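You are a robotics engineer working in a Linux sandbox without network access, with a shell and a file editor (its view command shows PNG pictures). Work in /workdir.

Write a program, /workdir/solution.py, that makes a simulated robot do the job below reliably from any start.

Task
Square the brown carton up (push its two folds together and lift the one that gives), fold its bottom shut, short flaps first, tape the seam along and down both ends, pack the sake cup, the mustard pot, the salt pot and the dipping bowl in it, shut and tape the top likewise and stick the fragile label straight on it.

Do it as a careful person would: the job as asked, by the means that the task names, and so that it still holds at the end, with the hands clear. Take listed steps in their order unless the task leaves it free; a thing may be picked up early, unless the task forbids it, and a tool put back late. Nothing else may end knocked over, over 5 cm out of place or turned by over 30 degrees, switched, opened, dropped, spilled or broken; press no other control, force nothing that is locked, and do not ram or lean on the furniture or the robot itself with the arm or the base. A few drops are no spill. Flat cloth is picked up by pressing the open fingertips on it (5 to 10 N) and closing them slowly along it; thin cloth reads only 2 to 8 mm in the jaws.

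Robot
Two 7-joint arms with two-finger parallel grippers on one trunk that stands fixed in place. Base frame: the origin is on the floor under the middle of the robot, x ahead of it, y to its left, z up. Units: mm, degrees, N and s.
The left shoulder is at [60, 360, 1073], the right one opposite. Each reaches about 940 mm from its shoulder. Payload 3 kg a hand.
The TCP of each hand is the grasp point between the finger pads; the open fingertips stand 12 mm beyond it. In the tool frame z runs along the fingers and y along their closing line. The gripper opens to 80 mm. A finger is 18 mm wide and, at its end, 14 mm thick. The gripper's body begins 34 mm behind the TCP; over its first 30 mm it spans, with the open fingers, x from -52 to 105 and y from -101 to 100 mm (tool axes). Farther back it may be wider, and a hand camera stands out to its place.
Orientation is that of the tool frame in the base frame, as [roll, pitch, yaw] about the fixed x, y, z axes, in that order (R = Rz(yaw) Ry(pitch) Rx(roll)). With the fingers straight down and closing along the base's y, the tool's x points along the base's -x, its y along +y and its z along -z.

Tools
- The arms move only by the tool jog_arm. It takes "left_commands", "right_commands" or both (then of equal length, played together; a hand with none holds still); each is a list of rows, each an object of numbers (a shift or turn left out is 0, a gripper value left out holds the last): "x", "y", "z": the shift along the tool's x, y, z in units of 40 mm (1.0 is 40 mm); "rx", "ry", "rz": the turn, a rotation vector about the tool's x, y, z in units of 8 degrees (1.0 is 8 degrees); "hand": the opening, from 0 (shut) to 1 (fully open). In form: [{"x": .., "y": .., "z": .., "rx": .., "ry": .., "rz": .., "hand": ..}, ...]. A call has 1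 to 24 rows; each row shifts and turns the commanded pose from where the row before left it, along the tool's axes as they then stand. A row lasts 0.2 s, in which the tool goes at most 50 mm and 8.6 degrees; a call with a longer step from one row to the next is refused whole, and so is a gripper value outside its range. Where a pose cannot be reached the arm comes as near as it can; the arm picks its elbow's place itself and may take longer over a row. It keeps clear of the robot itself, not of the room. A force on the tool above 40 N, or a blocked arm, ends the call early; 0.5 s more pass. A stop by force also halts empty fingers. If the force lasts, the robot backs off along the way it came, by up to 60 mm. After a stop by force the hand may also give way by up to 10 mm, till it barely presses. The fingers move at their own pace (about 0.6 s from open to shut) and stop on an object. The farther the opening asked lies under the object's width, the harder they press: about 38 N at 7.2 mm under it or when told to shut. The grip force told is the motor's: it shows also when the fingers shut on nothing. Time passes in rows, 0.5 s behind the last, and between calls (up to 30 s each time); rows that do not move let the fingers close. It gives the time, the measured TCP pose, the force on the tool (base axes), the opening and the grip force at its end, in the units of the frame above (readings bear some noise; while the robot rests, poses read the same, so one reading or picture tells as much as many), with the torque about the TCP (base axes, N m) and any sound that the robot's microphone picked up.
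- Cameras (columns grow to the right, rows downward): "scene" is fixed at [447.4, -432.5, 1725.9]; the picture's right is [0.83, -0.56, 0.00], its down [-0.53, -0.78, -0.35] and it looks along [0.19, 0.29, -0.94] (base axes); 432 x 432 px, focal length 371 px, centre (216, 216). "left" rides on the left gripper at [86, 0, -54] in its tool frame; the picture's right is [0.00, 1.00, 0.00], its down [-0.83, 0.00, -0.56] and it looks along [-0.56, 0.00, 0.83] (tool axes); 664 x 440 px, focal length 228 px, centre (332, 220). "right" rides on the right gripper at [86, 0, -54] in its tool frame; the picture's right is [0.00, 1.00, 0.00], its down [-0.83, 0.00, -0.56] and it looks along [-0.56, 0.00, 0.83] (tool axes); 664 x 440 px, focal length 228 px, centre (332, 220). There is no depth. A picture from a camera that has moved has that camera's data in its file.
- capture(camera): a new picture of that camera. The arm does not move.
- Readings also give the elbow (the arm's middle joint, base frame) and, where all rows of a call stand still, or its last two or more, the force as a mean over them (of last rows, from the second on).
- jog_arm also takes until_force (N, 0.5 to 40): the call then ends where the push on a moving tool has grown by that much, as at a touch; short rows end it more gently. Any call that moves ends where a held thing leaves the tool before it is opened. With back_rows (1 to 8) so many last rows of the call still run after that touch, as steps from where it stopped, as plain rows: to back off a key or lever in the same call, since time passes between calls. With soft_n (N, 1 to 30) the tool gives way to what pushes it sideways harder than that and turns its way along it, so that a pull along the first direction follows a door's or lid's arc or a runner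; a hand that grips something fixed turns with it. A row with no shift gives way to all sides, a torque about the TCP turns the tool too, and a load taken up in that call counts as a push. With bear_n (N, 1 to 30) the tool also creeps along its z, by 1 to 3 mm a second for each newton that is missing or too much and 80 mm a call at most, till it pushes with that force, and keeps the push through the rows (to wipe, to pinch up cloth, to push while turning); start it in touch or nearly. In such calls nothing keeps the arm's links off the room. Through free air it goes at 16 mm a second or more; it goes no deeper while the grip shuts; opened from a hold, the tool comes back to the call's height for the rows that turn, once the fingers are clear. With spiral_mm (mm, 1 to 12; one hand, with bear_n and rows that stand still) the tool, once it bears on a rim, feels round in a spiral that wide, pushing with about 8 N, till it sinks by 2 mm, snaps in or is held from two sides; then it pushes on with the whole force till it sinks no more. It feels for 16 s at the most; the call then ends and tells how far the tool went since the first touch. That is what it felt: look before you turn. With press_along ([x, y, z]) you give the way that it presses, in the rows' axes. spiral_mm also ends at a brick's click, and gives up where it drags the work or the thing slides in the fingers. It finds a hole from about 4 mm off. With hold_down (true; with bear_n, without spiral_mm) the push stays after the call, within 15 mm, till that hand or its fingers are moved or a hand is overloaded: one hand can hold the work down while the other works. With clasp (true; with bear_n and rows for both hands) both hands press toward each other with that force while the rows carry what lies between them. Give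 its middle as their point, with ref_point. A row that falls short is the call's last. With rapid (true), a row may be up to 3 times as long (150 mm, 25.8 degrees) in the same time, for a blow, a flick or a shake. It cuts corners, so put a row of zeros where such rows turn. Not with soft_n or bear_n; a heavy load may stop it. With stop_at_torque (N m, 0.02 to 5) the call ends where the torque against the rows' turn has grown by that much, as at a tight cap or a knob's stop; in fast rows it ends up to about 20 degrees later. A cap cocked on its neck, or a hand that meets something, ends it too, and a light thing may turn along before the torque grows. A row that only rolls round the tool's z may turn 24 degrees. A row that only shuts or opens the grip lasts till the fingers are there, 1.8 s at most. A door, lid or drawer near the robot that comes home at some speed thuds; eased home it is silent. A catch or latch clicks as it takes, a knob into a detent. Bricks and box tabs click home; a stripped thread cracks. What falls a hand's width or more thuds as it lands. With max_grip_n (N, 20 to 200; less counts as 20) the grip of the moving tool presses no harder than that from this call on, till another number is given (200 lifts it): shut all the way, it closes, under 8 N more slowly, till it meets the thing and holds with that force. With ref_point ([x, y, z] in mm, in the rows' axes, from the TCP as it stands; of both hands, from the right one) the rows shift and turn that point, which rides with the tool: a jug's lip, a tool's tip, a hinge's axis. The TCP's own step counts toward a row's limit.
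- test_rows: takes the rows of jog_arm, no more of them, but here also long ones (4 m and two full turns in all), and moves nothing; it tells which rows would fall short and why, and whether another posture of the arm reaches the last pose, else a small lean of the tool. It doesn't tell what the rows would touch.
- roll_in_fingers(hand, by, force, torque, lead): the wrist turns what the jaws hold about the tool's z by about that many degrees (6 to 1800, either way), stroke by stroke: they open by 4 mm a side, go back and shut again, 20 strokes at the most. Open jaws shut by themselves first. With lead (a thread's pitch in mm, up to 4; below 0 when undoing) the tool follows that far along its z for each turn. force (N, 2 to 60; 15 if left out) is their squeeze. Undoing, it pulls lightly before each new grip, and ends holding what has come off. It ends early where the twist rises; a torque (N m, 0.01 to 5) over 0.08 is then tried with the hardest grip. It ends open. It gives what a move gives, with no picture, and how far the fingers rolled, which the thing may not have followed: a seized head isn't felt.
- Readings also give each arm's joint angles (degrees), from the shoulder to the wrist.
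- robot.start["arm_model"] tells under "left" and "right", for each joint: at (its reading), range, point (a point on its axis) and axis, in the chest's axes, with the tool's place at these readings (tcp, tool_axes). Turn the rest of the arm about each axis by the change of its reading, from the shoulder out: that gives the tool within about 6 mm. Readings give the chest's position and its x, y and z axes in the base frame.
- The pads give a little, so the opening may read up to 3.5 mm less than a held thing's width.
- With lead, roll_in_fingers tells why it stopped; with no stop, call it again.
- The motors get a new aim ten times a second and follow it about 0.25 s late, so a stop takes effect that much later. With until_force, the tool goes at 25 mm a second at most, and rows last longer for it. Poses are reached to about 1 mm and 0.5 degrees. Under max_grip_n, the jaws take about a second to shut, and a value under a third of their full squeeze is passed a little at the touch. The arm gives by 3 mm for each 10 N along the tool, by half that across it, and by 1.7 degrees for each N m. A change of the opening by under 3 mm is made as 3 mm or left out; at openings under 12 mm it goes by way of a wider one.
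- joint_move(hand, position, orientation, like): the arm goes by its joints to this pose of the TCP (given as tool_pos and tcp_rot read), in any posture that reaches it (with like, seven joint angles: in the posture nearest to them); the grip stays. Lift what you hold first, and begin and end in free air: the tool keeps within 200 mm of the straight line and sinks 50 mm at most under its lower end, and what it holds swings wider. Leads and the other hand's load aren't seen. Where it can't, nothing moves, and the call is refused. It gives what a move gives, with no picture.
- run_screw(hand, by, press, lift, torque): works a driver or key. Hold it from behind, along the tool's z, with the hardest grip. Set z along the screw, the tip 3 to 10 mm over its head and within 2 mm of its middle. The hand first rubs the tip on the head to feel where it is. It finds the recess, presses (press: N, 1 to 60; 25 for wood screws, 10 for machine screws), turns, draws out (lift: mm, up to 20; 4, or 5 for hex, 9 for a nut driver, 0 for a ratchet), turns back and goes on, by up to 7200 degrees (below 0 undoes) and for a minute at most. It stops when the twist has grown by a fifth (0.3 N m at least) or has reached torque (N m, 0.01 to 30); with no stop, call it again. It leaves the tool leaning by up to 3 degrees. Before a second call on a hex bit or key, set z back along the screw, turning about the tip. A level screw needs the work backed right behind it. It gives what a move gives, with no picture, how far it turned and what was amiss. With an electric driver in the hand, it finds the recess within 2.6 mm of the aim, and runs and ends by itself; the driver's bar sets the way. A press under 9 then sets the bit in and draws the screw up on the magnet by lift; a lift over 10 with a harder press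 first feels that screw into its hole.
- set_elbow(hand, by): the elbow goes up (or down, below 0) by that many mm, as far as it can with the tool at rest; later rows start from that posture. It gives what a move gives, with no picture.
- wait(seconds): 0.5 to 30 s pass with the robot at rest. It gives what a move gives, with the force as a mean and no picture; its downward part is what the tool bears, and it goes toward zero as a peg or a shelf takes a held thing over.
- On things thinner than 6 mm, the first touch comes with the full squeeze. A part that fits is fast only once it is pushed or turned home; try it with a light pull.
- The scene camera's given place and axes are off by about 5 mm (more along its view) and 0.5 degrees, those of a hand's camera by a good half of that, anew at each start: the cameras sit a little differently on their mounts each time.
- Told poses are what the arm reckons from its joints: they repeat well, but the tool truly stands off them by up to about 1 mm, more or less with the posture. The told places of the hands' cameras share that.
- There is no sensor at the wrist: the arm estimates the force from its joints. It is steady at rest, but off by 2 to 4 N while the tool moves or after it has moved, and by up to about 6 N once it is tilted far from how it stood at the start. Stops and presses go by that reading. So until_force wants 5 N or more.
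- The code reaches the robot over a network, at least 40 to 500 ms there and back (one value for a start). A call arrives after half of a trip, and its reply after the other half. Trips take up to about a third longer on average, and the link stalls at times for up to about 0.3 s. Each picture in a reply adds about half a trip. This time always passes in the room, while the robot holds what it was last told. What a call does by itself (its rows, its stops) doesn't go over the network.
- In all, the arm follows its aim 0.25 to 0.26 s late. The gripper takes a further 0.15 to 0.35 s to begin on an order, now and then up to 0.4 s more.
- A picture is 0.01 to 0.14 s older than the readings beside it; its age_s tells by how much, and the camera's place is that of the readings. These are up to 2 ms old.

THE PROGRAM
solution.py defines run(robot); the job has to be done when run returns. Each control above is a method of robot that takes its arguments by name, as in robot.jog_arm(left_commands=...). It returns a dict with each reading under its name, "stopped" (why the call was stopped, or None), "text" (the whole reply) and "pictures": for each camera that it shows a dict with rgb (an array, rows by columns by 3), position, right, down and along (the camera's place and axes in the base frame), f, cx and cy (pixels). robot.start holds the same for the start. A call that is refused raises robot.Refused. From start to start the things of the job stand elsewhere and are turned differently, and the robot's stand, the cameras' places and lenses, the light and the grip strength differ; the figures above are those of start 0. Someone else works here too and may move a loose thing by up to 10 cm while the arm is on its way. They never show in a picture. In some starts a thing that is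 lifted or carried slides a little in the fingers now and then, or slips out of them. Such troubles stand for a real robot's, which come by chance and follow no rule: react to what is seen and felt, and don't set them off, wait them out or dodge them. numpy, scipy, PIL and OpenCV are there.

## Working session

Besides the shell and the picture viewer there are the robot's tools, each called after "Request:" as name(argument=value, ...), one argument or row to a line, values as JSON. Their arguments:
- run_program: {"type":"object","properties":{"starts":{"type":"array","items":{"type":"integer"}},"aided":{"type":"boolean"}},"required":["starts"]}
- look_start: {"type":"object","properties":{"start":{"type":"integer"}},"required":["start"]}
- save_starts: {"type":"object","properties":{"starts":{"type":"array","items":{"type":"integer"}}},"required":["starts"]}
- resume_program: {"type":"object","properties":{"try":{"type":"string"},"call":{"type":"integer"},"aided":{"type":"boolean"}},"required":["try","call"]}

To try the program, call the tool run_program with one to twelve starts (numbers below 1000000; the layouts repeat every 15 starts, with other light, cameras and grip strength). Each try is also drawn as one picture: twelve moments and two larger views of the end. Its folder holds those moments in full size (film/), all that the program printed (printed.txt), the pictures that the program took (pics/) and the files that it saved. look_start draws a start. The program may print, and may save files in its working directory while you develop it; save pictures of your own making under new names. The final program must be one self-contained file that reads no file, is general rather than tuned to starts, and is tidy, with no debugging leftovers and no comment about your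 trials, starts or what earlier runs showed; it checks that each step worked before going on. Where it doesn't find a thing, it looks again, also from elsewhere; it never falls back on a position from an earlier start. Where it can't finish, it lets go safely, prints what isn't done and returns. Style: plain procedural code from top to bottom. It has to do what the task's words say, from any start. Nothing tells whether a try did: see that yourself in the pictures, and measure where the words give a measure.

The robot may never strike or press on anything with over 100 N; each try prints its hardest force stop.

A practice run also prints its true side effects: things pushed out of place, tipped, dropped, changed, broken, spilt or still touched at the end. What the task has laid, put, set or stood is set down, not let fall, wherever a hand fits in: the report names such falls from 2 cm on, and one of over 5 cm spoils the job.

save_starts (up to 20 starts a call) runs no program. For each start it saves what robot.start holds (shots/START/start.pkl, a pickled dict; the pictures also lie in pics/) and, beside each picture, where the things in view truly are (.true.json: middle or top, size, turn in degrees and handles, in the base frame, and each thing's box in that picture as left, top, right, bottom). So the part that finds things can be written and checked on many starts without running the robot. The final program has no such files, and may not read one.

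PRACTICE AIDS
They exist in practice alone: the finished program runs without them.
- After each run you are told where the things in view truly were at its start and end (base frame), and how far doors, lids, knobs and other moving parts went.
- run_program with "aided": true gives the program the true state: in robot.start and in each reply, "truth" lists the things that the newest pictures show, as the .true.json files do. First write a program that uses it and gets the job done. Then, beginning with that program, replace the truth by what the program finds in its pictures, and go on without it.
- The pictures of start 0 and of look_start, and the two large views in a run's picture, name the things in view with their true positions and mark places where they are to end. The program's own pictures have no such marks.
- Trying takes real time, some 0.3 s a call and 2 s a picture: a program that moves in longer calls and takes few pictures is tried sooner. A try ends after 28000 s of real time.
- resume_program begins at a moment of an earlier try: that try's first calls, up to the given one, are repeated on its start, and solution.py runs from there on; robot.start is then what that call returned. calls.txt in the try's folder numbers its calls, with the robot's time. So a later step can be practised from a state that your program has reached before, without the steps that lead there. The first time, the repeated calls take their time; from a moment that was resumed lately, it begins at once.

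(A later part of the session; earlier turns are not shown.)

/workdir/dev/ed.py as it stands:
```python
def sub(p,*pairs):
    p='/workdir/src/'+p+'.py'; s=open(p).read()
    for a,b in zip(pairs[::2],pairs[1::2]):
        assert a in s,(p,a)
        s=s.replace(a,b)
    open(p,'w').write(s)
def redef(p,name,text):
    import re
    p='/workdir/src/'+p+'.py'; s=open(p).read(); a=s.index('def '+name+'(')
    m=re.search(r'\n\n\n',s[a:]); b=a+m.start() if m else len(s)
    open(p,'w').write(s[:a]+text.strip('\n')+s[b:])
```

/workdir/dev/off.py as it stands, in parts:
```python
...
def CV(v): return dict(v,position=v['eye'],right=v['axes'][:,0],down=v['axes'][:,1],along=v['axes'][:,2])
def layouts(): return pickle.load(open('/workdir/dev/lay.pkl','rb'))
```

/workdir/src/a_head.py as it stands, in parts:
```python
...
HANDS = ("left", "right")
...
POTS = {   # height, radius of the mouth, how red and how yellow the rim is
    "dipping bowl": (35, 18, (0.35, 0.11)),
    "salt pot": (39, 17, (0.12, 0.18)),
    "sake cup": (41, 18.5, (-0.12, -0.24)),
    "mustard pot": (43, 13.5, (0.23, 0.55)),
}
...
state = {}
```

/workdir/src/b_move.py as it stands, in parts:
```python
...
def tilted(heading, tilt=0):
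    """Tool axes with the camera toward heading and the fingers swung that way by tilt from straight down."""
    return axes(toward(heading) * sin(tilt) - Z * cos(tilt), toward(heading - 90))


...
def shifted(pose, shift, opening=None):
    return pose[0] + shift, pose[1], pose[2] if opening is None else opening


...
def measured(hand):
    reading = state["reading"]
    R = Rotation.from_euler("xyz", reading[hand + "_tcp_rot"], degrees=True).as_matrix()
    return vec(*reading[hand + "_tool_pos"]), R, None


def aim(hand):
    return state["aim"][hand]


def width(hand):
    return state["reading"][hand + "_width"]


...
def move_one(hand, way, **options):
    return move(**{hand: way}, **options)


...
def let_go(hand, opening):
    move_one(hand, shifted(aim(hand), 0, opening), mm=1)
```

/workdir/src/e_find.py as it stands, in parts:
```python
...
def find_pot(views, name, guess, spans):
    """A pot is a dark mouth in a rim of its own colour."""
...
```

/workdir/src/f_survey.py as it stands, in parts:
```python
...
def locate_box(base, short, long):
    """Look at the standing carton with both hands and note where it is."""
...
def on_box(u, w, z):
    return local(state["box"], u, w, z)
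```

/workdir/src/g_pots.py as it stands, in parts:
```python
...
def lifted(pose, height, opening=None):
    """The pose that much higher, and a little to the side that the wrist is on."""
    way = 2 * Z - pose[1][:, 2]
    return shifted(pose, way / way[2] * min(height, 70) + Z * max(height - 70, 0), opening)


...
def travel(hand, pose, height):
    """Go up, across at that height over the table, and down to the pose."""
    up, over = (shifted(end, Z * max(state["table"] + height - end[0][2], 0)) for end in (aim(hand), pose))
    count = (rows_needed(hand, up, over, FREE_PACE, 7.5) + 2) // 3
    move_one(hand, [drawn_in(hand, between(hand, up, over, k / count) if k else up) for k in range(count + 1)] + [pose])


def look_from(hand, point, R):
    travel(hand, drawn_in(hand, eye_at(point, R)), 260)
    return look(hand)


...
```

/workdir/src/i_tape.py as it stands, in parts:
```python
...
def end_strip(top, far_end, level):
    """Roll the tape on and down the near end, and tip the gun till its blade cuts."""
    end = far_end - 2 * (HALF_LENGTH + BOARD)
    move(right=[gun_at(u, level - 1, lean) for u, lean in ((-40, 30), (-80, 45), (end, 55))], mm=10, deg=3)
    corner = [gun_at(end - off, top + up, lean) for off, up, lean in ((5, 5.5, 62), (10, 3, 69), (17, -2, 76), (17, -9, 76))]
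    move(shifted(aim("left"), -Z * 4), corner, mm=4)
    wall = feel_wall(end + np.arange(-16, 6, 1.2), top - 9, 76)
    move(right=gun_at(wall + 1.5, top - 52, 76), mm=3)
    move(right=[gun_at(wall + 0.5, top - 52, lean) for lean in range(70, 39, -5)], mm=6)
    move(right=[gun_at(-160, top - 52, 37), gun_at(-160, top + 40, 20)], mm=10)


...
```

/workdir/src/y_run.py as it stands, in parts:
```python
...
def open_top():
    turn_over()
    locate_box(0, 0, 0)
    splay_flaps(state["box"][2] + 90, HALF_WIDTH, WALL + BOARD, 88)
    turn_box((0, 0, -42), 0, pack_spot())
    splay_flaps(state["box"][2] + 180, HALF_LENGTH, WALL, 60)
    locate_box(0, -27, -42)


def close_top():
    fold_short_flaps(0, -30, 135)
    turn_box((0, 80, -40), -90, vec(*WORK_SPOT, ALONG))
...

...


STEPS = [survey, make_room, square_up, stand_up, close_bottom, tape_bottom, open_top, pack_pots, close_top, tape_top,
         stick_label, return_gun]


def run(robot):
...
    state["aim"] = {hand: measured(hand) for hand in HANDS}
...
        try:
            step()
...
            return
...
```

Request:
resume_program(
  try="063_start6",
  call=120,
  aided=true,
)

```text
start 6: the program ran to its end; ended at 469 s after 51 calls; force stops 0; side effects: none; picture: runs/064_start6/film.png
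truly, at the start (base frame, mm): brown carton middle [712.0, -159.0, 742.0], turned -99.0 degrees; sake cup middle [798.0, 165.0, 760.0], turned 172.0 degrees; brown carton inside top [668.0, -152.0, 818.0], turned -99.0 degrees; mustard pot middle [887.0, -34.0, 761.0], turned -3.0 degrees; salt pot middle [788.0, 3.0, 759.0], turned 97.0 degrees; dipping bowl middle [788.0, 239.0, 757.0], turned 85.0 degrees; fragile label middle [897.0, 153.0, 815.0], turned -107.0 degrees; brown carton back bottom flap middle [600.0, -293.0, 751.0], turned to 0.0 degrees (shut 90.0, open 0.0); brown carton back wall middle [687.0, -307.0, 751.0], turned to 178.0 degrees (shut 90.0, open 0.0); brown carton front bottom flap middle [624.0, -145.0, 742.0], turned to 0.0 degrees (shut 90.0, open 0.0); brown carton left bottom flap middle [633.0, -116.0, 748.0], turned to 0.0 degrees (shut 90.0, open 0.0); brown carton back top flap middle [775.0, -322.0, 751.0], turned to 0.0 degrees (shut 90.0, open 0.0); brown carton left wall middle [716.0, -130.0, 748.0], turned to 2.0 degrees (shut 90.0, open 0.0); brown carton front top flap middle [799.0, -174.0, 742.0], turned to 0.0 degrees (shut 90.0, open 0.0); brown carton left top flap middle [800.0, -143.0, 748.0], turned to 0.0 degrees (shut 90.0, open 0.0); red tape gun middle [792.0, -497.0, 769.0], turned -3.0 degrees
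truly, at the end (base frame, mm): brown carton middle [641.0, -251.0, 866.0], turned -21.0 degrees; sake cup middle [798.0, 165.0, 760.0], turned 172.0 degrees; brown carton inside top [669.0, -180.0, 911.0], turned -21.0 degrees; mustard pot middle [641.0, 180.0, 761.0], turned 13.0 degrees; salt pot middle [666.0, 72.0, 759.0], turned -113.0 degrees; dipping bowl middle [773.0, 60.0, 757.0], turned 18.0 degrees; fragile label middle [897.0, 153.0, 815.0], turned -107.0 degrees; brown carton left bottom flap middle [607.0, -157.0, 913.0], turned to 90.0 degrees (shut 90.0, open 0.0); brown carton front bottom flap middle [655.0, -216.0, 917.0], turned to 90.2 degrees (shut 90.0, open 0.0); brown carton back bottom flap middle [688.0, -145.0, 917.0], turned to 90.3 degrees (shut 90.0, open 0.0); brown carton left wall middle [572.0, -142.0, 866.0], turned to 88.0 degrees (shut 90.0, open 0.0); brown carton back wall middle [701.0, -110.0, 866.0], turned to 92.0 degrees (shut 90.0, open 0.0); brown carton right bottom flap middle [736.0, -204.0, 913.0], turned to 90.0 degrees (shut 90.0, open 0.0); brown carton right wall middle [771.0, -219.0, 866.0], turned to 88.0 degrees (shut 90.0, open 0.0); brown carton front top flap middle [642.0, -251.0, 778.0], turned to 0.5 degrees (shut 90.0, open 0.0); brown carton left top flap middle [572.0, -142.0, 782.0], turned to 0.0 degrees (shut 90.0, open 0.0)
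truly, parts that move: brown carton back bottom flap turns from 90 (shut) to 0 (open) degrees: 0 at the start, -0.7 to 90.3 on the way, 90.3 at the end; brown carton back wall turns from 90 (shut) to 0 (open) degrees: 178 at the start, 45.6 to 178 on the way, 92 at the end; brown carton front bottom flap turns from 90 (shut) to 0 (open) degrees: 0 at the start, -0.3 to 90.3 on the way, 90.2 at the end; brown carton left bottom flap turns from 90 (shut) to 0 (open) degrees: 0 at the start, 0 to 143.1 on the way, 90 at the end; brown carton back top flap turns from 90 (shut) to 0 (open) degrees: 0 at the start, 0 to 1.4 on the way, 1 at the end; brown carton left wall turns from 90 (shut) to 0 (open) degrees: 2 at the start, 2 to 134.4 on the way, 88 at the end; brown carton front top flap turns from 90 (shut) to 0 (open) degrees: 0 at the start, 0 to 1.4 on the way, 0.5 at the end; brown carton left top flap turns from 90 (shut) to 0 (open) degrees: 0 at the start, 0 to 0 on the way, 0 at the end
OK to tape_bottom 171
```

```bash
cd /workdir; N=90 W=130 dev/lg 064 | grep -v "OFF right"
```

```text
t0 1798776878.215997
picked 120
== tape_bottom 120
121 look_from:1 R[-3,-1,2]w80 C[638,-251,866]/-22/90 lw=88 bowl[773,60,757] labe[897,153,815]/-107 must[641,180,761] gun[792,-497,
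find_gun [] -> [ 792. -496.6 -2.5]
123 take_gun:7 R[-1,-2,2]w56
124 take_gun:8 R[-1,-2,3]w56
125 take_gun:8 R[-2,-1,4]w22 gun[792,-496,769]/-3
126 take_gun:11 R[-1,-2,-4]w22 gun[795,-497,919]/-2
127 lay_strip:4 R[-3,-5,-4]w22 gun[792,-390,1096]/-16t91
128 begin_strip:3 R[-3,-4,-4]w22 gun[833,-245,1020]/-22t90
129 feel_wall:4 R[-3,-4,-3]w22 gun[829,-243,1021]/-22t90
130 feel_wall:4 R[-4,-5,-3]w22 gun[827,-242,1021]/-22t90
131 feel_wall:4 R[-3,-4,-4]w22 gun[825,-242,1020]/-22t90
132 feel_wall:4 R[-3,-4,-3]w22 gun[824,-241,1021]/-22t90
133 feel_wall:4 R[-4,-3,-3]w22 gun[821,-240,1021]/-22t90
134 feel_wall:4 R[-4,-3,-3]w22 gun[820,-240,1020]/-22t90
135 feel_wall:4 R[-4,-4,-4]w22 gun[818,-239,1021]/-22t90
136 feel_wall:4 R[-3,-4,-3]w22 gun[816,-238,1021]/-22t90
137 feel_wall:4 R[-1,-5,-4]w22 gun[815,-238,1022]/-22t90
138 feel_wall:4 R[1,-6,-4]w22 heard: rip gun[814,-238,1022]/-22t90
feel_wall [] -> 113
139 begin_strip:6 R[-2,-5,-1]w22 heard: rip gun[813,-236,1067]/-22t90
140 begin_strip:7 R[-3,-5,5]w22 heard: rip gun[773,-220,1080]/-20t90
141 begin_strip:9 R[-2,-6,7]w22 heard: rip, rip, rip gun[684,-185,1080]/-21t90
begin_strip [] -> (107, (185.62))
142 hold_beside_seam:2 L[-1,-1,0]w21
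143 hold_beside_seam:3 L[-2,0,-1]w71
144 hold_beside_seam:4 L[-4,0,12]w71 gun[683,-185,1080]/-21t90
OFF left [ 0.1 -0.9 6.3]
145 end_strip:3 R[-2,-5,4]w22 heard: rip, rip, rip gun[488,-110,1050]/-21t90
146 end_strip:5 L[-7,1,17]w71 R[-4,-4,-2]w22 gun[438,-90,995]/-22t90
OFF left [ 0.2 -1. 10.2]
147 feel_wall:4 R[-4,-3,-3]w22 gun[439,-90,994]/-22t90
148 feel_wall:4 R[-4,-3,-3]w22 gun[440,-90,994]/-22t90
149 feel_wall:4 R[-6,-2,-4]w22
150 feel_wall:4 R[-8,-2,-3]w22 heard: rip C[639,-251,866]/-22/90 gun[441,-91,993]/-22t90
151 feel_wall:4 R[-9,-2,-2]w22
152 feel_wall:4 R[-11,-2,-2]w22 C[640,-251,866]/-21/90 gun[442,-91,993]/-21t90
feel_wall [] -> -119.0
153 end_strip:7 R[-10,-2,-2]w22 heard: rip, rip C[641,-251,866]/-21/90 gun[444,-91,950]/-22t90
154 end_strip:8 R[-9,-4,-2]w22 heard: snap C[642,-251,866]/-21/90 gun[511,-119,1008]/-22t90
155 end_strip:9 R[-3,-5,-4]w22 gun[522,-122,1110]/-22t90
156 lay_strip:9 R[-1,-2,-1]w22 gun[764,-467,1053]/-41t38
157 lay_strip:9 R[-2,-2,-4]w22 gun[795,-497,918]/-2t1
158 lay_gun:1 R[-1,-1,-4]w22 gun[795,-497,781]/-2t1
159 lay_gun:2 R[-2,-3,-1]w22 TOUCH9 gun[795,-497,769]/-2
160 lay_gun:3 R[-2,-1,2]w56 C[641,-251,866]/-21/90 gun[796,-497,769]/-2
161 lay_gun:4 R[-1,-1,0]w56
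162 tape_seam:7 L[-4,-1,0]w71
OFF left [ 2.5 -0.2 9.7]
find_box [] -> (([ 670.4, -180.8, -20.9]), (0.6499973003462806)) true [ 671. -180.5 -21. ]
166 look_from:1 L[0,-2,0]w80
168 taped:5 L[-2,-2,1]w80
169 look_from:1 R[-2,-2,0]w80
171 taped:5 R[-2,-2,1]w80
taped [] -> True
taped [] -> True
```

```bash
cd /workdir; echo "find_box find_flat find_gun find_pot find_label feel_table pick_pot taped begin_strip feel_wall" > dev/watch; cat > /tmp/e.py <<'EOF'
import sys; sys.path.insert(0,'/workdir/dev')
from ed import *
sub('i_tape','(16, -2, 76), (16, -9, 76)','(17, -2, 76), (17, -9, 76)','np.arange(-15, 6, 1.2)','np.arange(-16, 6, 1.2)')
sub('j_pack','''        locate_box(0, -27, -42)
''','''        locate_box(0, -27, -42)
    view = look_from("right", on_box(0, 0, 290), tilted(180, 34))
    missing = [name for name in POTS if find_pot([view], name, state["box"], (88, 88)) is None]
    print("missing", missing)
''')
s=open('/workdir/src/y_run.py').read()
a=s.index('STEPS = [')
s=s[:a]+'''def let_go_safely(hand):
    """Set down what the hand still carries where it took it, open the fingers and draw them back."""
    with suppress(RuntimeError, state["robot"].Refused):
        if hand in state["taken at"] and width(hand) > 15 and state["reading"][hand + "_grasp_force"] > 8:
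            travel(hand, shifted(state["taken at"][hand], Z * 25), 400)
            move_one(hand, shifted(state["taken at"][hand], -Z * 3), mm=2, until_force=7)
    with suppress(RuntimeError, state["robot"].Refused):
        let_go(hand, width(hand) + 12)
        move_one(hand, lifted(aim(hand), 150), mm=10)


STEPS = [survey, make_room, square_up, stand_up, close_bottom, tape_bottom, open_top, pack_pots, close_top, tape_top,
         stick_label, return_gun]


def run(robot):
    state.clear()
    state.update({"robot": robot, "reading": robot.start, "heard": "", "mount": {}, "taken at": {}})
    state["aim"] = {hand: measured(hand) for hand in HANDS}
    for index, step in enumerate(STEPS):
        try:
            step()
        except (RuntimeError, robot.Refused) as problem:
            for hand in HANDS[::-1]:
                let_go_safely(hand)
            print(f"Stopped by {problem!r}. Not done:", ", ".join(left.__name__.replace("_", " ") for left in STEPS[index:]))
            return
    print("The carton is packed, taped and labelled.")
'''
open('/workdir/src/y_run.py','w').write(s)
EOF
python3 /tmp/e.py; dev/build
```

```text
built 1489
```

Request:
run_program(
  starts=[8,15,21,24,25,26,27,28,29],
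  aided=true,
)

```text
start 8: the program ran to its end; ended at 1131 s after 398 calls; force stops 0; side effects: none; picture: runs/065_start8/film.png
truly, at the start (base frame, mm): brown carton middle [757.0, -215.0, 742.0], turned -77.0 degrees; sake cup middle [710.0, -36.0, 760.0], turned -23.0 degrees; brown carton inside top [714.0, -225.0, 818.0], turned -77.0 degrees; mustard pot middle [730.0, 153.0, 761.0], turned 20.0 degrees; salt pot middle [636.0, 178.0, 759.0], turned -172.0 degrees; dipping bowl middle [596.0, 74.0, 757.0], turned -175.0 degrees; fragile label middle [909.0, 89.0, 815.0], turned -81.0 degrees; brown carton left bottom flap middle [668.0, -204.0, 748.0], turned to 0.0 degrees (shut 90.0, open 0.0); brown carton front bottom flap middle [670.0, -235.0, 742.0], turned to 0.0 degrees (shut 90.0, open 0.0); brown carton left wall middle [751.0, -186.0, 748.0], turned to 2.0 degrees (shut 90.0, open 0.0); brown carton back bottom flap middle [703.0, -381.0, 751.0], turned to 0.0 degrees (shut 90.0, open 0.0); brown carton right bottom flap middle [713.0, -409.0, 744.0], turned to -0.0 degrees (shut 90.0, open 0.0); brown carton back wall middle [790.0, -362.0, 751.0], turned to 178.0 degrees (shut 90.0, open 0.0); brown carton left top flap middle [833.0, -167.0, 748.0], turned to 0.0 degrees (shut 90.0, open 0.0); label feeder middle [935.0, 93.0, 777.0], turned -81.0 degrees; brown carton front top flap middle [844.0, -196.0, 742.0], turned to 0.0 degrees (shut 90.0, open 0.0)
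truly, at the end (base frame, mm): brown carton middle [652.0, -251.0, 792.0], turned 159.0 degrees; fragile label middle [687.0, -143.0, 845.0], turned -111.0 degrees; red tape gun middle [784.0, -591.0, 769.0], turned 35.0 degrees; brown carton right top flap middle [613.0, -152.0, 839.0], turned to 89.9 degrees (shut 90.0, open 0.0); brown carton back top flap middle [688.0, -141.0, 843.0], turned to 90.2 degrees (shut 90.0, open 0.0); brown carton right wall middle [577.0, -139.0, 792.0], turned to 87.5 degrees (shut 90.0, open 0.0); brown carton front top flap middle [665.0, -215.0, 843.0], turned to 90.2 degrees (shut 90.0, open 0.0); brown carton back wall middle [702.0, -106.0, 792.0], turned to 92.5 degrees (shut 90.0, open 0.0); brown carton left top flap middle [740.0, -205.0, 839.0], turned to 89.9 degrees (shut 90.0, open 0.0); brown carton left wall middle [776.0, -217.0, 792.0], turned to 87.5 degrees (shut 90.0, open 0.0); brown carton front bottom flap middle [666.0, -215.0, 742.0], turned to 90.0 degrees (shut 90.0, open 0.0)
truly, parts that move: brown carton left bottom flap turns from 90 (shut) to 0 (open) degrees: 0 at the start, 0 to 145.6 on the way, 89.7 at the end; brown carton front bottom flap turns from 90 (shut) to 0 (open) degrees: 0 at the start, -0.2 to 90.3 on the way, 90 at the end; brown carton left wall turns from 90 (shut) to 0 (open) degrees: 2 at the start, 2 to 134.3 on the way, 87.5 at the end; brown carton back bottom flap turns from 90 (shut) to 0 (open) degrees: 0 at the start, -0.3 to 90.3 on the way, 90 at the end; brown carton right bottom flap turns from 90 (shut) to 0 (open) degrees: -0 at the start, -0 to 147.9 on the way, 89.7 at the end; brown carton back wall turns from 90 (shut) to 0 (open) degrees: 178 at the start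, 45.7 to 178 on the way, 92.5 at the end; brown carton left top flap turns from 90 (shut) to 0 (open) degrees: 0 at the start, -59.7 to 126.6 on the way, 89.9 at the end; brown carton front top flap turns from 90 (shut) to 0 (open) degrees: 0 at the start, -88.3 to 90.5 on the way, 90.2 at the end
missing ['sake cup']
OK to return_gun 398

start 15: the program ran to its end; ended at 1069 s after 423 calls; force stops 0; side effects: none; picture: runs/065_start15/film.png
truly, at the start (base frame, mm): brown carton middle [759.0, -274.0, 742.0], turned -83.0 degrees; sake cup middle [710.0, 59.0, 760.0], turned 129.0 degrees; brown carton inside top [715.0, -280.0, 818.0], turned -83.0 degrees; mustard pot middle [655.0, 155.0, 761.0], turned -132.0 degrees; salt pot middle [787.0, -99.0, 759.0], turned -110.0 degrees; dipping bowl middle [639.0, -90.0, 757.0], turned -165.0 degrees; fragile label middle [831.0, 96.0, 815.0], turned -88.0 degrees; brown carton front bottom flap middle [671.0, -285.0, 742.0], turned to 0.0 degrees (shut 90.0, open 0.0); brown carton left bottom flap middle [671.0, -255.0, 748.0], turned to 0.0 degrees (shut 90.0, open 0.0); brown carton back bottom flap middle [689.0, -434.0, 751.0], turned to 0.0 degrees (shut 90.0, open 0.0); brown carton right bottom flap middle [697.0, -463.0, 744.0], turned to -0.0 degrees (shut 90.0, open 0.0); brown carton left wall middle [755.0, -244.0, 748.0], turned to 2.0 degrees (shut 90.0, open 0.0); brown carton back wall middle [777.0, -423.0, 751.0], turned to 178.0 degrees (shut 90.0, open 0.0); label feeder middle [857.0, 97.0, 777.0], turned -88.0 degrees; brown carton left top flap middle [839.0, -234.0, 748.0], turned to 0.0 degrees (shut 90.0, open 0.0); brown carton front top flap middle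 [847.0, -263.0, 742.0], turned to 0.0 degrees (shut 90.0, open 0.0)
truly, at the end (base frame, mm): brown carton middle [651.0, -252.0, 792.0], turned 160.0 degrees; fragile label middle [691.0, -146.0, 845.0], turned -112.0 degrees; red tape gun middle [886.0, -603.0, 769.0], turned -2.0 degrees; brown carton right top flap middle [611.0, -153.0, 839.0], turned to 89.9 degrees (shut 90.0, open 0.0); brown carton back top flap middle [685.0, -141.0, 843.0], turned to 90.2 degrees (shut 90.0, open 0.0); brown carton right wall middle [574.0, -141.0, 792.0], turned to 87.5 degrees (shut 90.0, open 0.0); brown carton front top flap middle [664.0, -216.0, 843.0], turned to 90.2 degrees (shut 90.0, open 0.0); brown carton back wall middle [698.0, -105.0, 792.0], turned to 92.5 degrees (shut 90.0, open 0.0); brown carton left top flap middle [738.0, -204.0, 839.0], turned to 89.9 degrees (shut 90.0, open 0.0); brown carton left wall middle [775.0, -215.0, 792.0], turned to 87.5 degrees (shut 90.0, open 0.0); scrap crock middle [1170.0, -600.0, 824.0], turned -90.0 degrees; label feeder middle [857.0, 97.0, 777.0], turned -88.0 degrees
truly, parts that move: brown carton front bottom flap turns from 90 (shut) to 0 (open) degrees: 0 at the start, -0.1 to 90.3 on the way, 90 at the end; brown carton left bottom flap turns from 90 (shut) to 0 (open) degrees: 0 at the start, 0 to 145.1 on the way, 89.7 at the end; brown carton back bottom flap turns from 90 (shut) to 0 (open) degrees: 0 at the start, 0 to 90.3 on the way, 90 at the end; brown carton right bottom flap turns from 90 (shut) to 0 (open) degrees: -0 at the start, -0 to 145.3 on the way, 89.7 at the end; brown carton left wall turns from 90 (shut) to 0 (open) degrees: 2 at the start, 2 to 133.8 on the way, 87.5 at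 the end; brown carton back wall turns from 90 (shut) to 0 (open) degrees: 178 at the start, 46.2 to 178 on the way, 92.5 at the end; brown carton left top flap turns from 90 (shut) to 0 (open) degrees: 0 at the start, -60.6 to 124.3 on the way, 89.9 at the end; brown carton front top flap turns from 90 (shut) to 0 (open) degrees: 0 at the start, -88.8 to 90.5 on the way, 90.2 at the end
missing []
OK to return_gun 423

start 21: the program ran to its end; ended at 1066 s after 388 calls; force stops 0; side effects: none; picture: runs/065_start21/film.png
truly, at the start (base frame, mm): brown carton middle [712.0, -159.0, 742.0], turned -99.0 degrees; sake cup middle [798.0, 165.0, 760.0], turned 172.0 degrees; brown carton inside top [668.0, -152.0, 818.0], turned -99.0 degrees; mustard pot middle [887.0, -34.0, 761.0], turned -3.0 degrees; salt pot middle [788.0, 3.0, 759.0], turned 97.0 degrees; dipping bowl middle [788.0, 239.0, 757.0], turned 85.0 degrees; fragile label middle [897.0, 153.0, 815.0], turned -107.0 degrees; brown carton back bottom flap middle [600.0, -293.0, 751.0], turned to 0.0 degrees (shut 90.0, open 0.0); brown carton front bottom flap middle [624.0, -145.0, 742.0], turned to 0.0 degrees (shut 90.0, open 0.0); brown carton left bottom flap middle [633.0, -116.0, 748.0], turned to 0.0 degrees (shut 90.0, open 0.0); brown carton back wall middle [687.0, -307.0, 751.0], turned to 178.0 degrees (shut 90.0, open 0.0); brown carton left wall middle [716.0, -130.0, 748.0], turned to 2.0 degrees (shut 90.0, open 0.0); brown carton back top flap middle [775.0, -322.0, 751.0], turned to 0.0 degrees (shut 90.0, open 0.0); brown carton front top flap middle [799.0, -174.0, 742.0], turned to 0.0 degrees (shut 90.0, open 0.0); brown carton left top flap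 middle [800.0, -143.0, 748.0], turned to 0.0 degrees (shut 90.0, open 0.0); label feeder middle [922.0, 145.0, 777.0], turned -107.0 degrees
truly, at the end (base frame, mm): brown carton middle [654.0, -254.0, 792.0], turned 160.0 degrees; fragile label middle [892.0, 154.0, 815.0], turned -107.0 degrees; label feeder middle [922.0, 145.0, 777.0], turned -107.0 degrees; brown carton back wall middle [701.0, -108.0, 792.0], turned to 92.4 degrees (shut 90.0, open 0.0); string crock middle [1170.0, 150.0, 814.0], turned -90.0 degrees; brown carton back top flap middle [688.0, -144.0, 843.0], turned to 90.3 degrees (shut 90.0, open 0.0); brown carton front top flap middle [667.0, -218.0, 843.0], turned to 90.2 degrees (shut 90.0, open 0.0); brown carton left top flap middle [741.0, -206.0, 839.0], turned to 90.0 degrees (shut 90.0, open 0.0); brown carton right top flap middle [614.0, -156.0, 839.0], turned to 90.0 degrees (shut 90.0, open 0.0); brown carton right wall middle [577.0, -144.0, 792.0], turned to 87.6 degrees (shut 90.0, open 0.0)
truly, parts that move: brown carton back bottom flap turns from 90 (shut) to 0 (open) degrees: 0 at the start, -0.7 to 90.3 on the way, 90 at the end; brown carton front bottom flap turns from 90 (shut) to 0 (open) degrees: 0 at the start, -0.5 to 90.3 on the way, 90 at the end; brown carton left bottom flap turns from 90 (shut) to 0 (open) degrees: 0 at the start, 0 to 144.9 on the way, 89.7 at the end; brown carton back wall turns from 90 (shut) to 0 (open) degrees: 178 at the start, 45.7 to 178 on the way, 92.4 at the end; brown carton left wall turns from 90 (shut) to 0 (open) degrees: 2 at the start, 2 to 134.3 on the way, 87.6 at the end; brown carton back top flap turns from 90 (shut) to 0 (open) degrees: 0 at the start, -88.4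 to 90.3 on the way, 90.3 at the end; brown carton front top flap turns from 90 (shut) to 0 (open) degrees: 0 at the start, -88.5 to 90.4 on the way, 90.2 at the end; brown carton left top flap turns from 90 (shut) to 0 (open) degrees: 0 at the start, -58.9 to 126 on the way, 90 at the end
missing []
FAILED in stick_label 385 Slip('left')

start 24: the program ran to its end; ended at 332 s after 124 calls; force stops 0; side effects: pk carton back bottom is still touched; pk carton front bottom is still touched; pk gun is still touched; picture: runs/065_start24/film.png
truly, at the start (base frame, mm): brown carton middle [746.0, -152.0, 742.0], turned -90.0 degrees; sake cup middle [662.0, 43.0, 760.0], turned 145.0 degrees; brown carton inside top [701.0, -152.0, 818.0], turned -90.0 degrees; mustard pot middle [629.0, 248.0, 761.0], turned -92.0 degrees; salt pot middle [759.0, 186.0, 759.0], turned -168.0 degrees; dipping bowl middle [790.0, 51.0, 757.0], turned -19.0 degrees; fragile label middle [888.0, 140.0, 815.0], turned -81.0 degrees; brown carton front bottom flap middle [657.0, -153.0, 742.0], turned to 0.0 degrees (shut 90.0, open 0.0); brown carton left bottom flap middle [661.0, -123.0, 748.0], turned to 0.0 degrees (shut 90.0, open 0.0); brown carton back bottom flap middle [658.0, -303.0, 751.0], turned to 0.0 degrees (shut 90.0, open 0.0); brown carton right bottom flap middle [663.0, -333.0, 744.0], turned to -0.0 degrees (shut 90.0, open 0.0); brown carton left wall middle [746.0, -122.0, 748.0], turned to 2.0 degrees (shut 90.0, open 0.0); brown carton back wall middle [747.0, -302.0, 751.0], turned to 178.0 degrees (shut 90.0, open 0.0); brown carton right wall middle [747.0, -332.0, 744.0], turned to 2.0 degrees (shut 90.0, open 0.0); brown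 carton left top flap middle [831.0, -121.0, 748.0], turned to 0.0 degrees (shut 90.0, open 0.0); brown carton front top flap middle [835.0, -151.0, 742.0], turned to 0.0 degrees (shut 90.0, open 0.0)
truly, at the end (base frame, mm): brown carton middle [642.0, -252.0, 866.0], turned -20.0 degrees; sake cup middle [640.0, 83.0, 760.0], turned 145.0 degrees; brown carton inside top [669.0, -180.0, 911.0], turned -20.0 degrees; fragile label middle [888.0, 140.0, 815.0], turned -81.0 degrees; brown carton left bottom flap middle [606.0, -158.0, 913.0], turned to 90.0 degrees (shut 90.0, open 0.0); red tape gun middle [810.0, -220.0, 1024.0], turned 33.0 degrees; brown carton front bottom flap middle [655.0, -216.0, 917.0], turned to 90.3 degrees (shut 90.0, open 0.0); brown carton back bottom flap middle [687.0, -146.0, 917.0], turned to 90.3 degrees (shut 90.0, open 0.0); brown carton left wall middle [571.0, -144.0, 866.0], turned to 87.7 degrees (shut 90.0, open 0.0); brown carton back wall middle [701.0, -110.0, 866.0], turned to 92.3 degrees (shut 90.0, open 0.0); brown carton right bottom flap middle [736.0, -203.0, 913.0], turned to 90.0 degrees (shut 90.0, open 0.0); brown carton left top flap middle [571.0, -144.0, 782.0], turned to 0.0 degrees (shut 90.0, open 0.0); brown carton right wall middle [772.0, -218.0, 866.0], turned to 87.7 degrees (shut 90.0, open 0.0); brown carton front top flap middle [643.0, -251.0, 778.0], turned to 1.1 degrees (shut 90.0, open 0.0); brown carton right top flap middle [772.0, -218.0, 782.0], turned to -0.0 degrees (shut 90.0, open 0.0); carton leaflet middle [1018.0, -170.0, 873.0], turned -95.0 degrees
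truly, parts that move: brown carton front bottom flap turns from 90 (shut) to 0 (open) degrees: 0 at the start, -0.4 to 90.3 on the way, 90.3 at the end; brown carton left bottom flap turns from 90 (shut) to 0 (open) degrees: 0 at the start, 0 to 145.8 on the way, 90 at the end; brown carton back bottom flap turns from 90 (shut) to 0 (open) degrees: 0 at the start, -1.2 to 90.3 on the way, 90.3 at the end; brown carton right bottom flap turns from 90 (shut) to 0 (open) degrees: -0 at the start, -0 to 145.1 on the way, 90 at the end; brown carton left wall turns from 90 (shut) to 0 (open) degrees: 2 at the start, 2 to 134 on the way, 87.7 at the end; brown carton back wall turns from 90 (shut) to 0 (open) degrees: 178 at the start, 46 to 178 on the way, 92.3 at the end; brown carton right wall turns from 90 (shut) to 0 (open) degrees: 2 at the start, 2 to 134 on the way, 87.7 at the end; brown carton left top flap turns from 90 (shut) to 0 (open) degrees: 0 at the start, 0 to 0 on the way, 0 at the end
FAILED in tape_bottom 121 RuntimeError("the tape gun doesn't feel the carton's end")

start 25: the program ran to its end; ended at 1069 s after 417 calls; force stops 0; side effects: none; picture: runs/065_start25/film.png
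truly, at the start (base frame, mm): brown carton middle [758.0, -144.0, 742.0], turned -90.0 degrees; sake cup middle [721.0, 102.0, 760.0], turned 0.0 degrees; brown carton inside top [713.0, -144.0, 818.0], turned -90.0 degrees; mustard pot middle [783.0, 21.0, 761.0], turned 158.0 degrees; salt pot middle [767.0, 193.0, 759.0], turned 63.0 degrees; dipping bowl middle [639.0, 199.0, 757.0], turned 67.0 degrees; fragile label middle [898.0, 83.0, 815.0], turned -98.0 degrees; brown carton back bottom flap middle [668.0, -294.0, 751.0], turned to 0.0 degrees (shut 90.0, open 0.0); brown carton front bottom flap middle [669.0, -144.0, 742.0], turned to 0.0 degrees (shut 90.0, open 0.0); brown carton left bottom flap middle [673.0, -114.0, 748.0], turned to 0.0 degrees (shut 90.0, open 0.0); brown carton back wall middle [756.0, -294.0, 751.0], turned to 178.0 degrees (shut 90.0, open 0.0); label feeder middle [924.0, 80.0, 777.0], turned -98.0 degrees; brown carton left wall middle [758.0, -114.0, 748.0], turned to 2.0 degrees (shut 90.0, open 0.0); brown carton back top flap middle [845.0, -295.0, 751.0], turned to 0.0 degrees (shut 90.0, open 0.0); brown carton left top flap middle [843.0, -115.0, 748.0], turned to 0.0 degrees (shut 90.0, open 0.0)
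truly, at the end (base frame, mm): brown carton middle [649.0, -250.0, 792.0], turned 160.0 degrees; fragile label middle [683.0, -142.0, 845.0], turned -111.0 degrees; red tape gun middle [756.0, -613.0, 769.0], turned 34.0 degrees; brown carton right top flap middle [611.0, -153.0, 839.0], turned to 89.9 degrees (shut 90.0, open 0.0); brown carton back top flap middle [687.0, -140.0, 843.0], turned to 90.2 degrees (shut 90.0, open 0.0); brown carton right wall middle [575.0, -140.0, 792.0], turned to 88.9 degrees (shut 90.0, open 0.0); brown carton front top flap middle [663.0, -214.0, 843.0], turned to 90.2 degrees (shut 90.0, open 0.0); brown carton back wall middle [700.0, -105.0, 792.0], turned to 91.1 degrees (shut 90.0, open 0.0); brown carton left top flap middle [739.0, -201.0, 839.0], turned to 89.9 degrees (shut 90.0, open 0.0); brown carton left wall middle [775.0, -214.0, 792.0], turned to 88.9 degrees (shut 90.0, open 0.0)
truly, parts that move: brown carton back bottom flap turns from 90 (shut) to 0 (open) degrees: 0 at the start, -1 to 90.3 on the way, 90 at the end; brown carton front bottom flap turns from 90 (shut) to 0 (open) degrees: 0 at the start, 0 to 90.3 on the way, 90 at the end; brown carton left bottom flap turns from 90 (shut) to 0 (open) degrees: 0 at the start, 0 to 145.5 on the way, 89.7 at the end; brown carton back wall turns from 90 (shut) to 0 (open) degrees: 178 at the start, 45.4 to 178 on the way, 91.1 at the end; brown carton left wall turns from 90 (shut) to 0 (open) degrees: 2 at the start, 2 to 134.6 on the way, 88.9 at the end; brown carton back top flap turns from 90 (shut) to 0 (open) degrees: 0 at the start, -88.3 to 90.3 on the way, 90.2 at the end; brown carton left top flap turns from 90 (shut) to 0 (open) degrees: 0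 at the start, -59.3 to 127.9 on the way, 89.9 at the end; brown carton front top flap turns from 90 (shut) to 0 (open) degrees: 0 at the start, -89.7 to 90.6 on the way, 90.2 at the end
missing []
OK to return_gun 417

start 26: the program ran to its end; ended at 406 s after 149 calls; force stops 0; side effects: pk carton back bottom is still touched; pk carton front bottom is still touched; pk gun is still touched; picture: runs/065_start26/film.png
truly, at the start (base frame, mm): brown carton middle [687.0, -265.0, 742.0], turned -99.0 degrees; sake cup middle [650.0, 71.0, 760.0], turned 91.0 degrees; brown carton inside top [643.0, -258.0, 818.0], turned -99.0 degrees; mustard pot middle [824.0, -88.0, 761.0], turned 101.0 degrees; salt pot middle [781.0, -2.0, 759.0], turned -56.0 degrees; dipping bowl middle [711.0, 185.0, 757.0], turned 124.0 degrees; fragile label middle [899.0, 46.0, 815.0], turned -91.0 degrees; brown carton back bottom flap middle [575.0, -399.0, 751.0], turned to 0.0 degrees (shut 90.0, open 0.0); brown carton front bottom flap middle [599.0, -251.0, 742.0], turned to 0.0 degrees (shut 90.0, open 0.0); brown carton left bottom flap middle [608.0, -222.0, 748.0], turned to 0.0 degrees (shut 90.0, open 0.0); brown carton back wall middle [663.0, -413.0, 751.0], turned to 178.0 degrees (shut 90.0, open 0.0); label feeder middle [925.0, 46.0, 777.0], turned -91.0 degrees; brown carton left wall middle [692.0, -235.0, 748.0], turned to 2.0 degrees (shut 90.0, open 0.0); brown carton back top flap middle [751.0, -427.0, 751.0], turned to 0.0 degrees (shut 90.0, open 0.0)
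truly, at the end (base frame, mm): brown carton middle [643.0, -251.0, 866.0], turned -20.0 degrees; brown carton inside top [669.0, -179.0, 911.0], turned -20.0 degrees; mustard pot middle [761.0, 97.0, 761.0], turned 132.0 degrees; salt pot middle [781.0, -2.0, 759.0], turned -56.0 degrees; dipping bowl middle [711.0, 185.0, 757.0], turned 124.0 degrees; fragile label middle [899.0, 46.0, 815.0], turned -91.0 degrees; brown carton left bottom flap middle [606.0, -156.0, 913.0], turned to 89.6 degrees (shut 90.0, open 0.0); red tape gun middle [711.0, -189.0, 1108.0], turned 40.0 degrees; brown carton front bottom flap middle [656.0, -215.0, 918.0], turned to 88.8 degrees (shut 90.0, open 0.0); brown carton back bottom flap middle [686.0, -144.0, 918.0], turned to 88.9 degrees (shut 90.0, open 0.0); brown carton left wall middle [571.0, -142.0, 866.0], turned to 88.4 degrees (shut 90.0, open 0.0); brown carton back wall middle [700.0, -108.0, 866.0], turned to 91.6 degrees (shut 90.0, open 0.0); brown carton left top flap middle [571.0, -142.0, 782.0], turned to 0.0 degrees (shut 90.0, open 0.0); brown carton right wall middle [771.0, -216.0, 866.0], turned to 88.4 degrees (shut 90.0, open 0.0); brown carton back top flap middle [699.0, -108.0, 778.0], turned to 0.9 degrees (shut 90.0, open 0.0); brown carton right top flap middle [771.0, -216.0, 782.0], turned to -0.0 degrees (shut 90.0, open 0.0)
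truly, parts that move: brown carton back bottom flap turns from 90 (shut) to 0 (open) degrees: 0 at the start, -0.4 to 90.3 on the way, 88.9 at the end; brown carton front bottom flap turns from 90 (shut) to 0 (open) degrees: 0 at the start, 0 to 90.3 on the way, 88.8 at the end; brown carton left bottom flap turns from 90 (shut) to 0 (open) degrees: 0 at the start, 0 to 146.5 on the way, 89.6 at the end; brown carton back wall turns from 90 (shut) to 0 (open) degrees: 178 at the start, 45.8 to 178 on the way, 91.6 at the end; brown carton left wall turns from 90 (shut) to 0 (open) degrees: 2 at the start, 2 to 134.2 on the way, 88.4 at the end; brown carton back top flap turns from 90 (shut) to 0 (open) degrees: 0 at the start, 0 to 0.9 on the way, 0.9 at the end; brown carton front top flap turns from 90 (shut) to 0 (open) degrees: 0 at the start, 0 to 1.7 on the way, 0.7 at the end; brown carton left top flap turns from 90 (shut) to 0 (open) degrees: 0 at the start, 0 to 0 on the way, 0 at the end
FAILED in tape_bottom 146 RuntimeError("the tape doesn't take on the carton")

start 27: the program ran to its end; ended at 1165 s after 411 calls; force stops 0; side effects: none; picture: runs/065_start27/film.png
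truly, at the start (base frame, mm): brown carton middle [736.0, -35.0, 742.0], turned -82.0 degrees; sake cup middle [728.0, 129.0, 760.0], turned 131.0 degrees; brown carton inside top [692.0, -41.0, 818.0], turned -82.0 degrees; mustard pot middle [748.0, 405.0, 761.0], turned -166.0 degrees; salt pot middle [661.0, 399.0, 759.0], turned -73.0 degrees; dipping bowl middle [656.0, 264.0, 757.0], turned 8.0 degrees; fragile label middle [873.0, 322.0, 815.0], turned -120.0 degrees; brown carton left bottom flap middle [648.0, -17.0, 748.0], turned to 0.0 degrees (shut 90.0, open 0.0); brown carton front bottom flap middle [648.0, -47.0, 742.0], turned to 0.0 degrees (shut 90.0, open 0.0); brown carton back bottom flap middle [668.0, -196.0, 751.0], turned to 0.0 degrees (shut 90.0, open 0.0); brown carton right bottom flap middle [676.0, -225.0, 744.0], turned to -0.0 degrees (shut 90.0, open 0.0)
truly, at the end (base frame, mm): brown carton middle [653.0, -253.0, 792.0], turned 159.0 degrees; fragile label middle [686.0, -144.0, 845.0], turned -110.0 degrees; red tape gun middle [788.0, -422.0, 769.0], turned -10.0 degrees; brown carton front top flap middle [666.0, -217.0, 843.0], turned to 90.2 degrees (shut 90.0, open 0.0); brown carton left top flap middle [741.0, -205.0, 839.0], turned to 89.9 degrees (shut 90.0, open 0.0); brown carton left wall middle [777.0, -217.0, 792.0], turned to 87.6 degrees (shut 90.0, open 0.0); brown carton right top flap middle [613.0, -154.0, 839.0], turned to 89.9 degrees (shut 90.0, open 0.0); brown carton back top flap middle [688.0, -143.0, 843.0], turned to 90.2 degrees (shut 90.0, open 0.0); brown carton right wall middle [577.0, -142.0, 792.0], turned to 87.6 degrees (shut 90.0, open 0.0); brown carton back wall middle [701.0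, -107.0, 792.0], turned to 92.4 degrees (shut 90.0, open 0.0)
truly, parts that move: brown carton left bottom flap turns from 90 (shut) to 0 (open) degrees: 0 at the start, 0 to 146.3 on the way, 89.7 at the end; brown carton front bottom flap turns from 90 (shut) to 0 (open) degrees: 0 at the start, 0 to 90.3 on the way, 90 at the end; brown carton back bottom flap turns from 90 (shut) to 0 (open) degrees: 0 at the start, -0.9 to 90.3 on the way, 90 at the end; brown carton right bottom flap turns from 90 (shut) to 0 (open) degrees: -0 at the start, -0 to 145.3 on the way, 89.7 at the end; brown carton back wall turns from 90 (shut) to 0 (open) degrees: 178 at the start, 45.3 to 178 on the way, 92.4 at the end; brown carton left wall turns from 90 (shut) to 0 (open) degrees: 2 at the start, 2 to 134.7 on the way, 87.6 at the end; brown carton left top flap turns from 90 (shut) to 0 (open) degrees: 0 at the start, -59.6 to 124.5 on the way, 89.9 at the end; brown carton back top flap turns from 90 (shut) to 0 (open) degrees: 0 at the start, -88.3 to 90.3 on the way, 90.2 at the end
missing []
OK to return_gun 411

start 28: the program ran to its end; ended at 359 s after 142 calls; force stops 0; side effects: pk carton back bottom is still touched; pk carton front bottom is still touched; pk gun is still touched; picture: runs/065_start28/film.png
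truly, at the start (base frame, mm): brown carton middle [731.0, -73.0, 742.0], turned -93.0 degrees; sake cup middle [625.0, 235.0, 760.0], turned 134.0 degrees; brown carton inside top [686.0, -71.0, 818.0], turned -93.0 degrees; mustard pot middle [718.0, 243.0, 761.0], turned -49.0 degrees; salt pot middle [894.0, 91.0, 759.0], turned -24.0 degrees; dipping bowl middle [649.0, 121.0, 757.0], turned 172.0 degrees; fragile label middle [862.0, 282.0, 815.0], turned -81.0 degrees; brown carton back bottom flap middle [634.0, -218.0, 751.0], turned to 0.0 degrees (shut 90.0, open 0.0); brown carton back wall middle [723.0, -223.0, 751.0], turned to 178.0 degrees (shut 90.0, open 0.0); brown carton back top flap middle [811.0, -228.0, 751.0], turned to 0.0 degrees (shut 90.0, open 0.0); brown carton front bottom flap middle [642.0, -68.0, 742.0], turned to 0.0 degrees (shut 90.0, open 0.0); label feeder middle [887.0, 286.0, 777.0], turned -81.0 degrees; brown carton left bottom flap middle [648.0, -39.0, 748.0], turned to 0.0 degrees (shut 90.0, open 0.0); brown carton left wall middle [733.0, -43.0, 748.0], turned to 2.0 degrees (shut 90.0, open 0.0); red tape gun middle [821.0, -478.0, 769.0], turned 1.0 degrees; brown carton front top flap middle [820.0, -78.0, 742.0], turned to 0.0 degrees (shut 90.0, open 0.0)
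truly, at the end (base frame, mm): sake cup middle [625.0, 235.0, 760.0], turned 134.0 degrees; mustard pot middle [718.0, 243.0, 761.0], turned -49.0 degrees; salt pot middle [894.0, 91.0, 759.0], turned -24.0 degrees; dipping bowl middle [649.0, 121.0, 757.0], turned 172.0 degrees; fragile label middle [862.0, 282.0, 815.0], turned -81.0 degrees; brown carton left bottom flap middle [581.0, -148.0, 914.0], turned to 89.6 degrees (shut 90.0, open 0.0); brown carton back bottom flap middle [655.0, -132.0, 920.0], turned to 85.3 degrees (shut 90.0, open 0.0); brown carton front bottom flap middle [638.0, -208.0, 920.0], turned to 85.2 degrees (shut 90.0, open 0.0); red tape gun middle [709.0, -189.0, 1104.0], turned 44.0 degrees; brown carton back wall middle [666.0, -96.0, 866.0], turned to 87.7 degrees (shut 90.0, open 0.0); brown carton left top flap middle [544.0, -138.0, 782.0], turned to 0.0 degrees (shut 90.0, open 0.0); brown carton back top flap middle [666.0, -96.0, 778.0], turned to 0.9 degrees (shut 90.0, open 0.0)
truly, parts that move: brown carton back bottom flap turns from 90 (shut) to 0 (open) degrees: 0 at the start, -0.4 to 90.3 on the way, 85.3 at the end; brown carton back wall turns from 90 (shut) to 0 (open) degrees: 178 at the start, 45.4 to 178 on the way, 87.7 at the end; brown carton back top flap turns from 90 (shut) to 0 (open) degrees: 0 at the start, 0 to 0.9 on the way, 0.9 at the end; brown carton front bottom flap turns from 90 (shut) to 0 (open) degrees: 0 at the start, 0 to 90.3 on the way, 85.2 at the end; brown carton left bottom flap turns from 90 (shut) to 0 (open) degrees: 0 at the start, 0 to 143.9 on the way, 89.6 at the end; brown carton left wall turns from 90 (shut) to 0 (open) degrees: 2 at the start, 2 to 134.6 on the way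, 92.3 at the end; brown carton front top flap turns from 90 (shut) to 0 (open) degrees: 0 at the start, 0 to 1.1 on the way, 0.6 at the end; brown carton left top flap turns from 90 (shut) to 0 (open) degrees: 0 at the start, 0 to 0 on the way, 0 at the end
FAILED in tape_bottom 139 RuntimeError("the tape doesn't take on the carton")

start 29: the program ran to its end; ended at 1238 s after 430 calls; force stops 0; side effects: none; picture: runs/065_start29/film.png
truly, at the start (base frame, mm): brown carton middle [762.0, -235.0, 742.0], turned -84.0 degrees; sake cup middle [676.0, -17.0, 760.0], turned 65.0 degrees; brown carton inside top [718.0, -240.0, 818.0], turned -84.0 degrees; mustard pot middle [789.0, -9.0, 761.0], turned 163.0 degrees; salt pot middle [754.0, 163.0, 759.0], turned -166.0 degrees; dipping bowl middle [722.0, 70.0, 757.0], turned 177.0 degrees; fragile label middle [892.0, 91.0, 815.0], turned -109.0 degrees; brown carton back bottom flap middle [691.0, -394.0, 751.0], turned to 0.0 degrees (shut 90.0, open 0.0); brown carton front bottom flap middle [674.0, -245.0, 742.0], turned to 0.0 degrees (shut 90.0, open 0.0); brown carton back wall middle [779.0, -384.0, 751.0], turned to 178.0 degrees (shut 90.0, open 0.0); brown carton left bottom flap middle [674.0, -215.0, 748.0], turned to 0.0 degrees (shut 90.0, open 0.0); brown carton left wall middle [759.0, -205.0, 748.0], turned to 2.0 degrees (shut 90.0, open 0.0); brown carton back top flap middle [867.0, -374.0, 751.0], turned to 0.0 degrees (shut 90.0, open 0.0); label feeder middle [916.0, 83.0, 777.0], turned -109.0 degrees; brown carton front top flap middle [850.0, -225.0, 742.0], turned to 0.0 degrees (shut 90.0, open 0.0); brown carton left top flap middle [843.0,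 -196.0, 748.0], turned to 0.0 degrees (shut 90.0, open 0.0)
truly, at the end (base frame, mm): brown carton middle [658.0, -250.0, 792.0], turned 161.0 degrees; fragile label middle [688.0, -142.0, 845.0], turned -109.0 degrees; red tape gun middle [920.0, -602.0, 769.0], turned -16.0 degrees; brown carton right top flap middle [616.0, -153.0, 839.0], turned to 89.9 degrees (shut 90.0, open 0.0); brown carton back top flap middle [691.0, -139.0, 843.0], turned to 90.2 degrees (shut 90.0, open 0.0); brown carton right wall middle [580.0, -141.0, 792.0], turned to 87.9 degrees (shut 90.0, open 0.0); brown carton front top flap middle [670.0, -214.0, 843.0], turned to 90.2 degrees (shut 90.0, open 0.0); brown carton back wall middle [704.0, -103.0, 792.0], turned to 92.1 degrees (shut 90.0, open 0.0); brown carton left top flap middle [745.0, -200.0, 839.0], turned to 89.9 degrees (shut 90.0, open 0.0); brown carton left wall middle [782.0, -212.0, 792.0], turned to 87.9 degrees (shut 90.0, open 0.0); carton leaflet middle [1057.0, -265.0, 873.0], turned -90.0 degrees
truly, parts that move: brown carton back bottom flap turns from 90 (shut) to 0 (open) degrees: 0 at the start, -0.5 to 90.3 on the way, 90 at the end; brown carton front bottom flap turns from 90 (shut) to 0 (open) degrees: 0 at the start, -0.1 to 90.3 on the way, 90 at the end; brown carton back wall turns from 90 (shut) to 0 (open) degrees: 178 at the start, 45.3 to 178 on the way, 92.1 at the end; brown carton left bottom flap turns from 90 (shut) to 0 (open) degrees: 0 at the start, 0 to 143.1 on the way, 89.7 at the end; brown carton left wall turns from 90 (shut) to 0 (open) degrees: 2 at the start, 2 to 134.7 on the way, 87.9 at the end; brown carton back top flap turns from 90 (shut) to 0 (open) degrees: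 0 at the start, -87.9 to 90.3 on the way, 90.2 at the end; brown carton front top flap turns from 90 (shut) to 0 (open) degrees: 0 at the start, -89.2 to 90.5 on the way, 90.2 at the end; brown carton left top flap turns from 90 (shut) to 0 (open) degrees: 0 at the start, -58.8 to 125.7 on the way, 89.9 at the end
missing []
OK to return_gun 430
```

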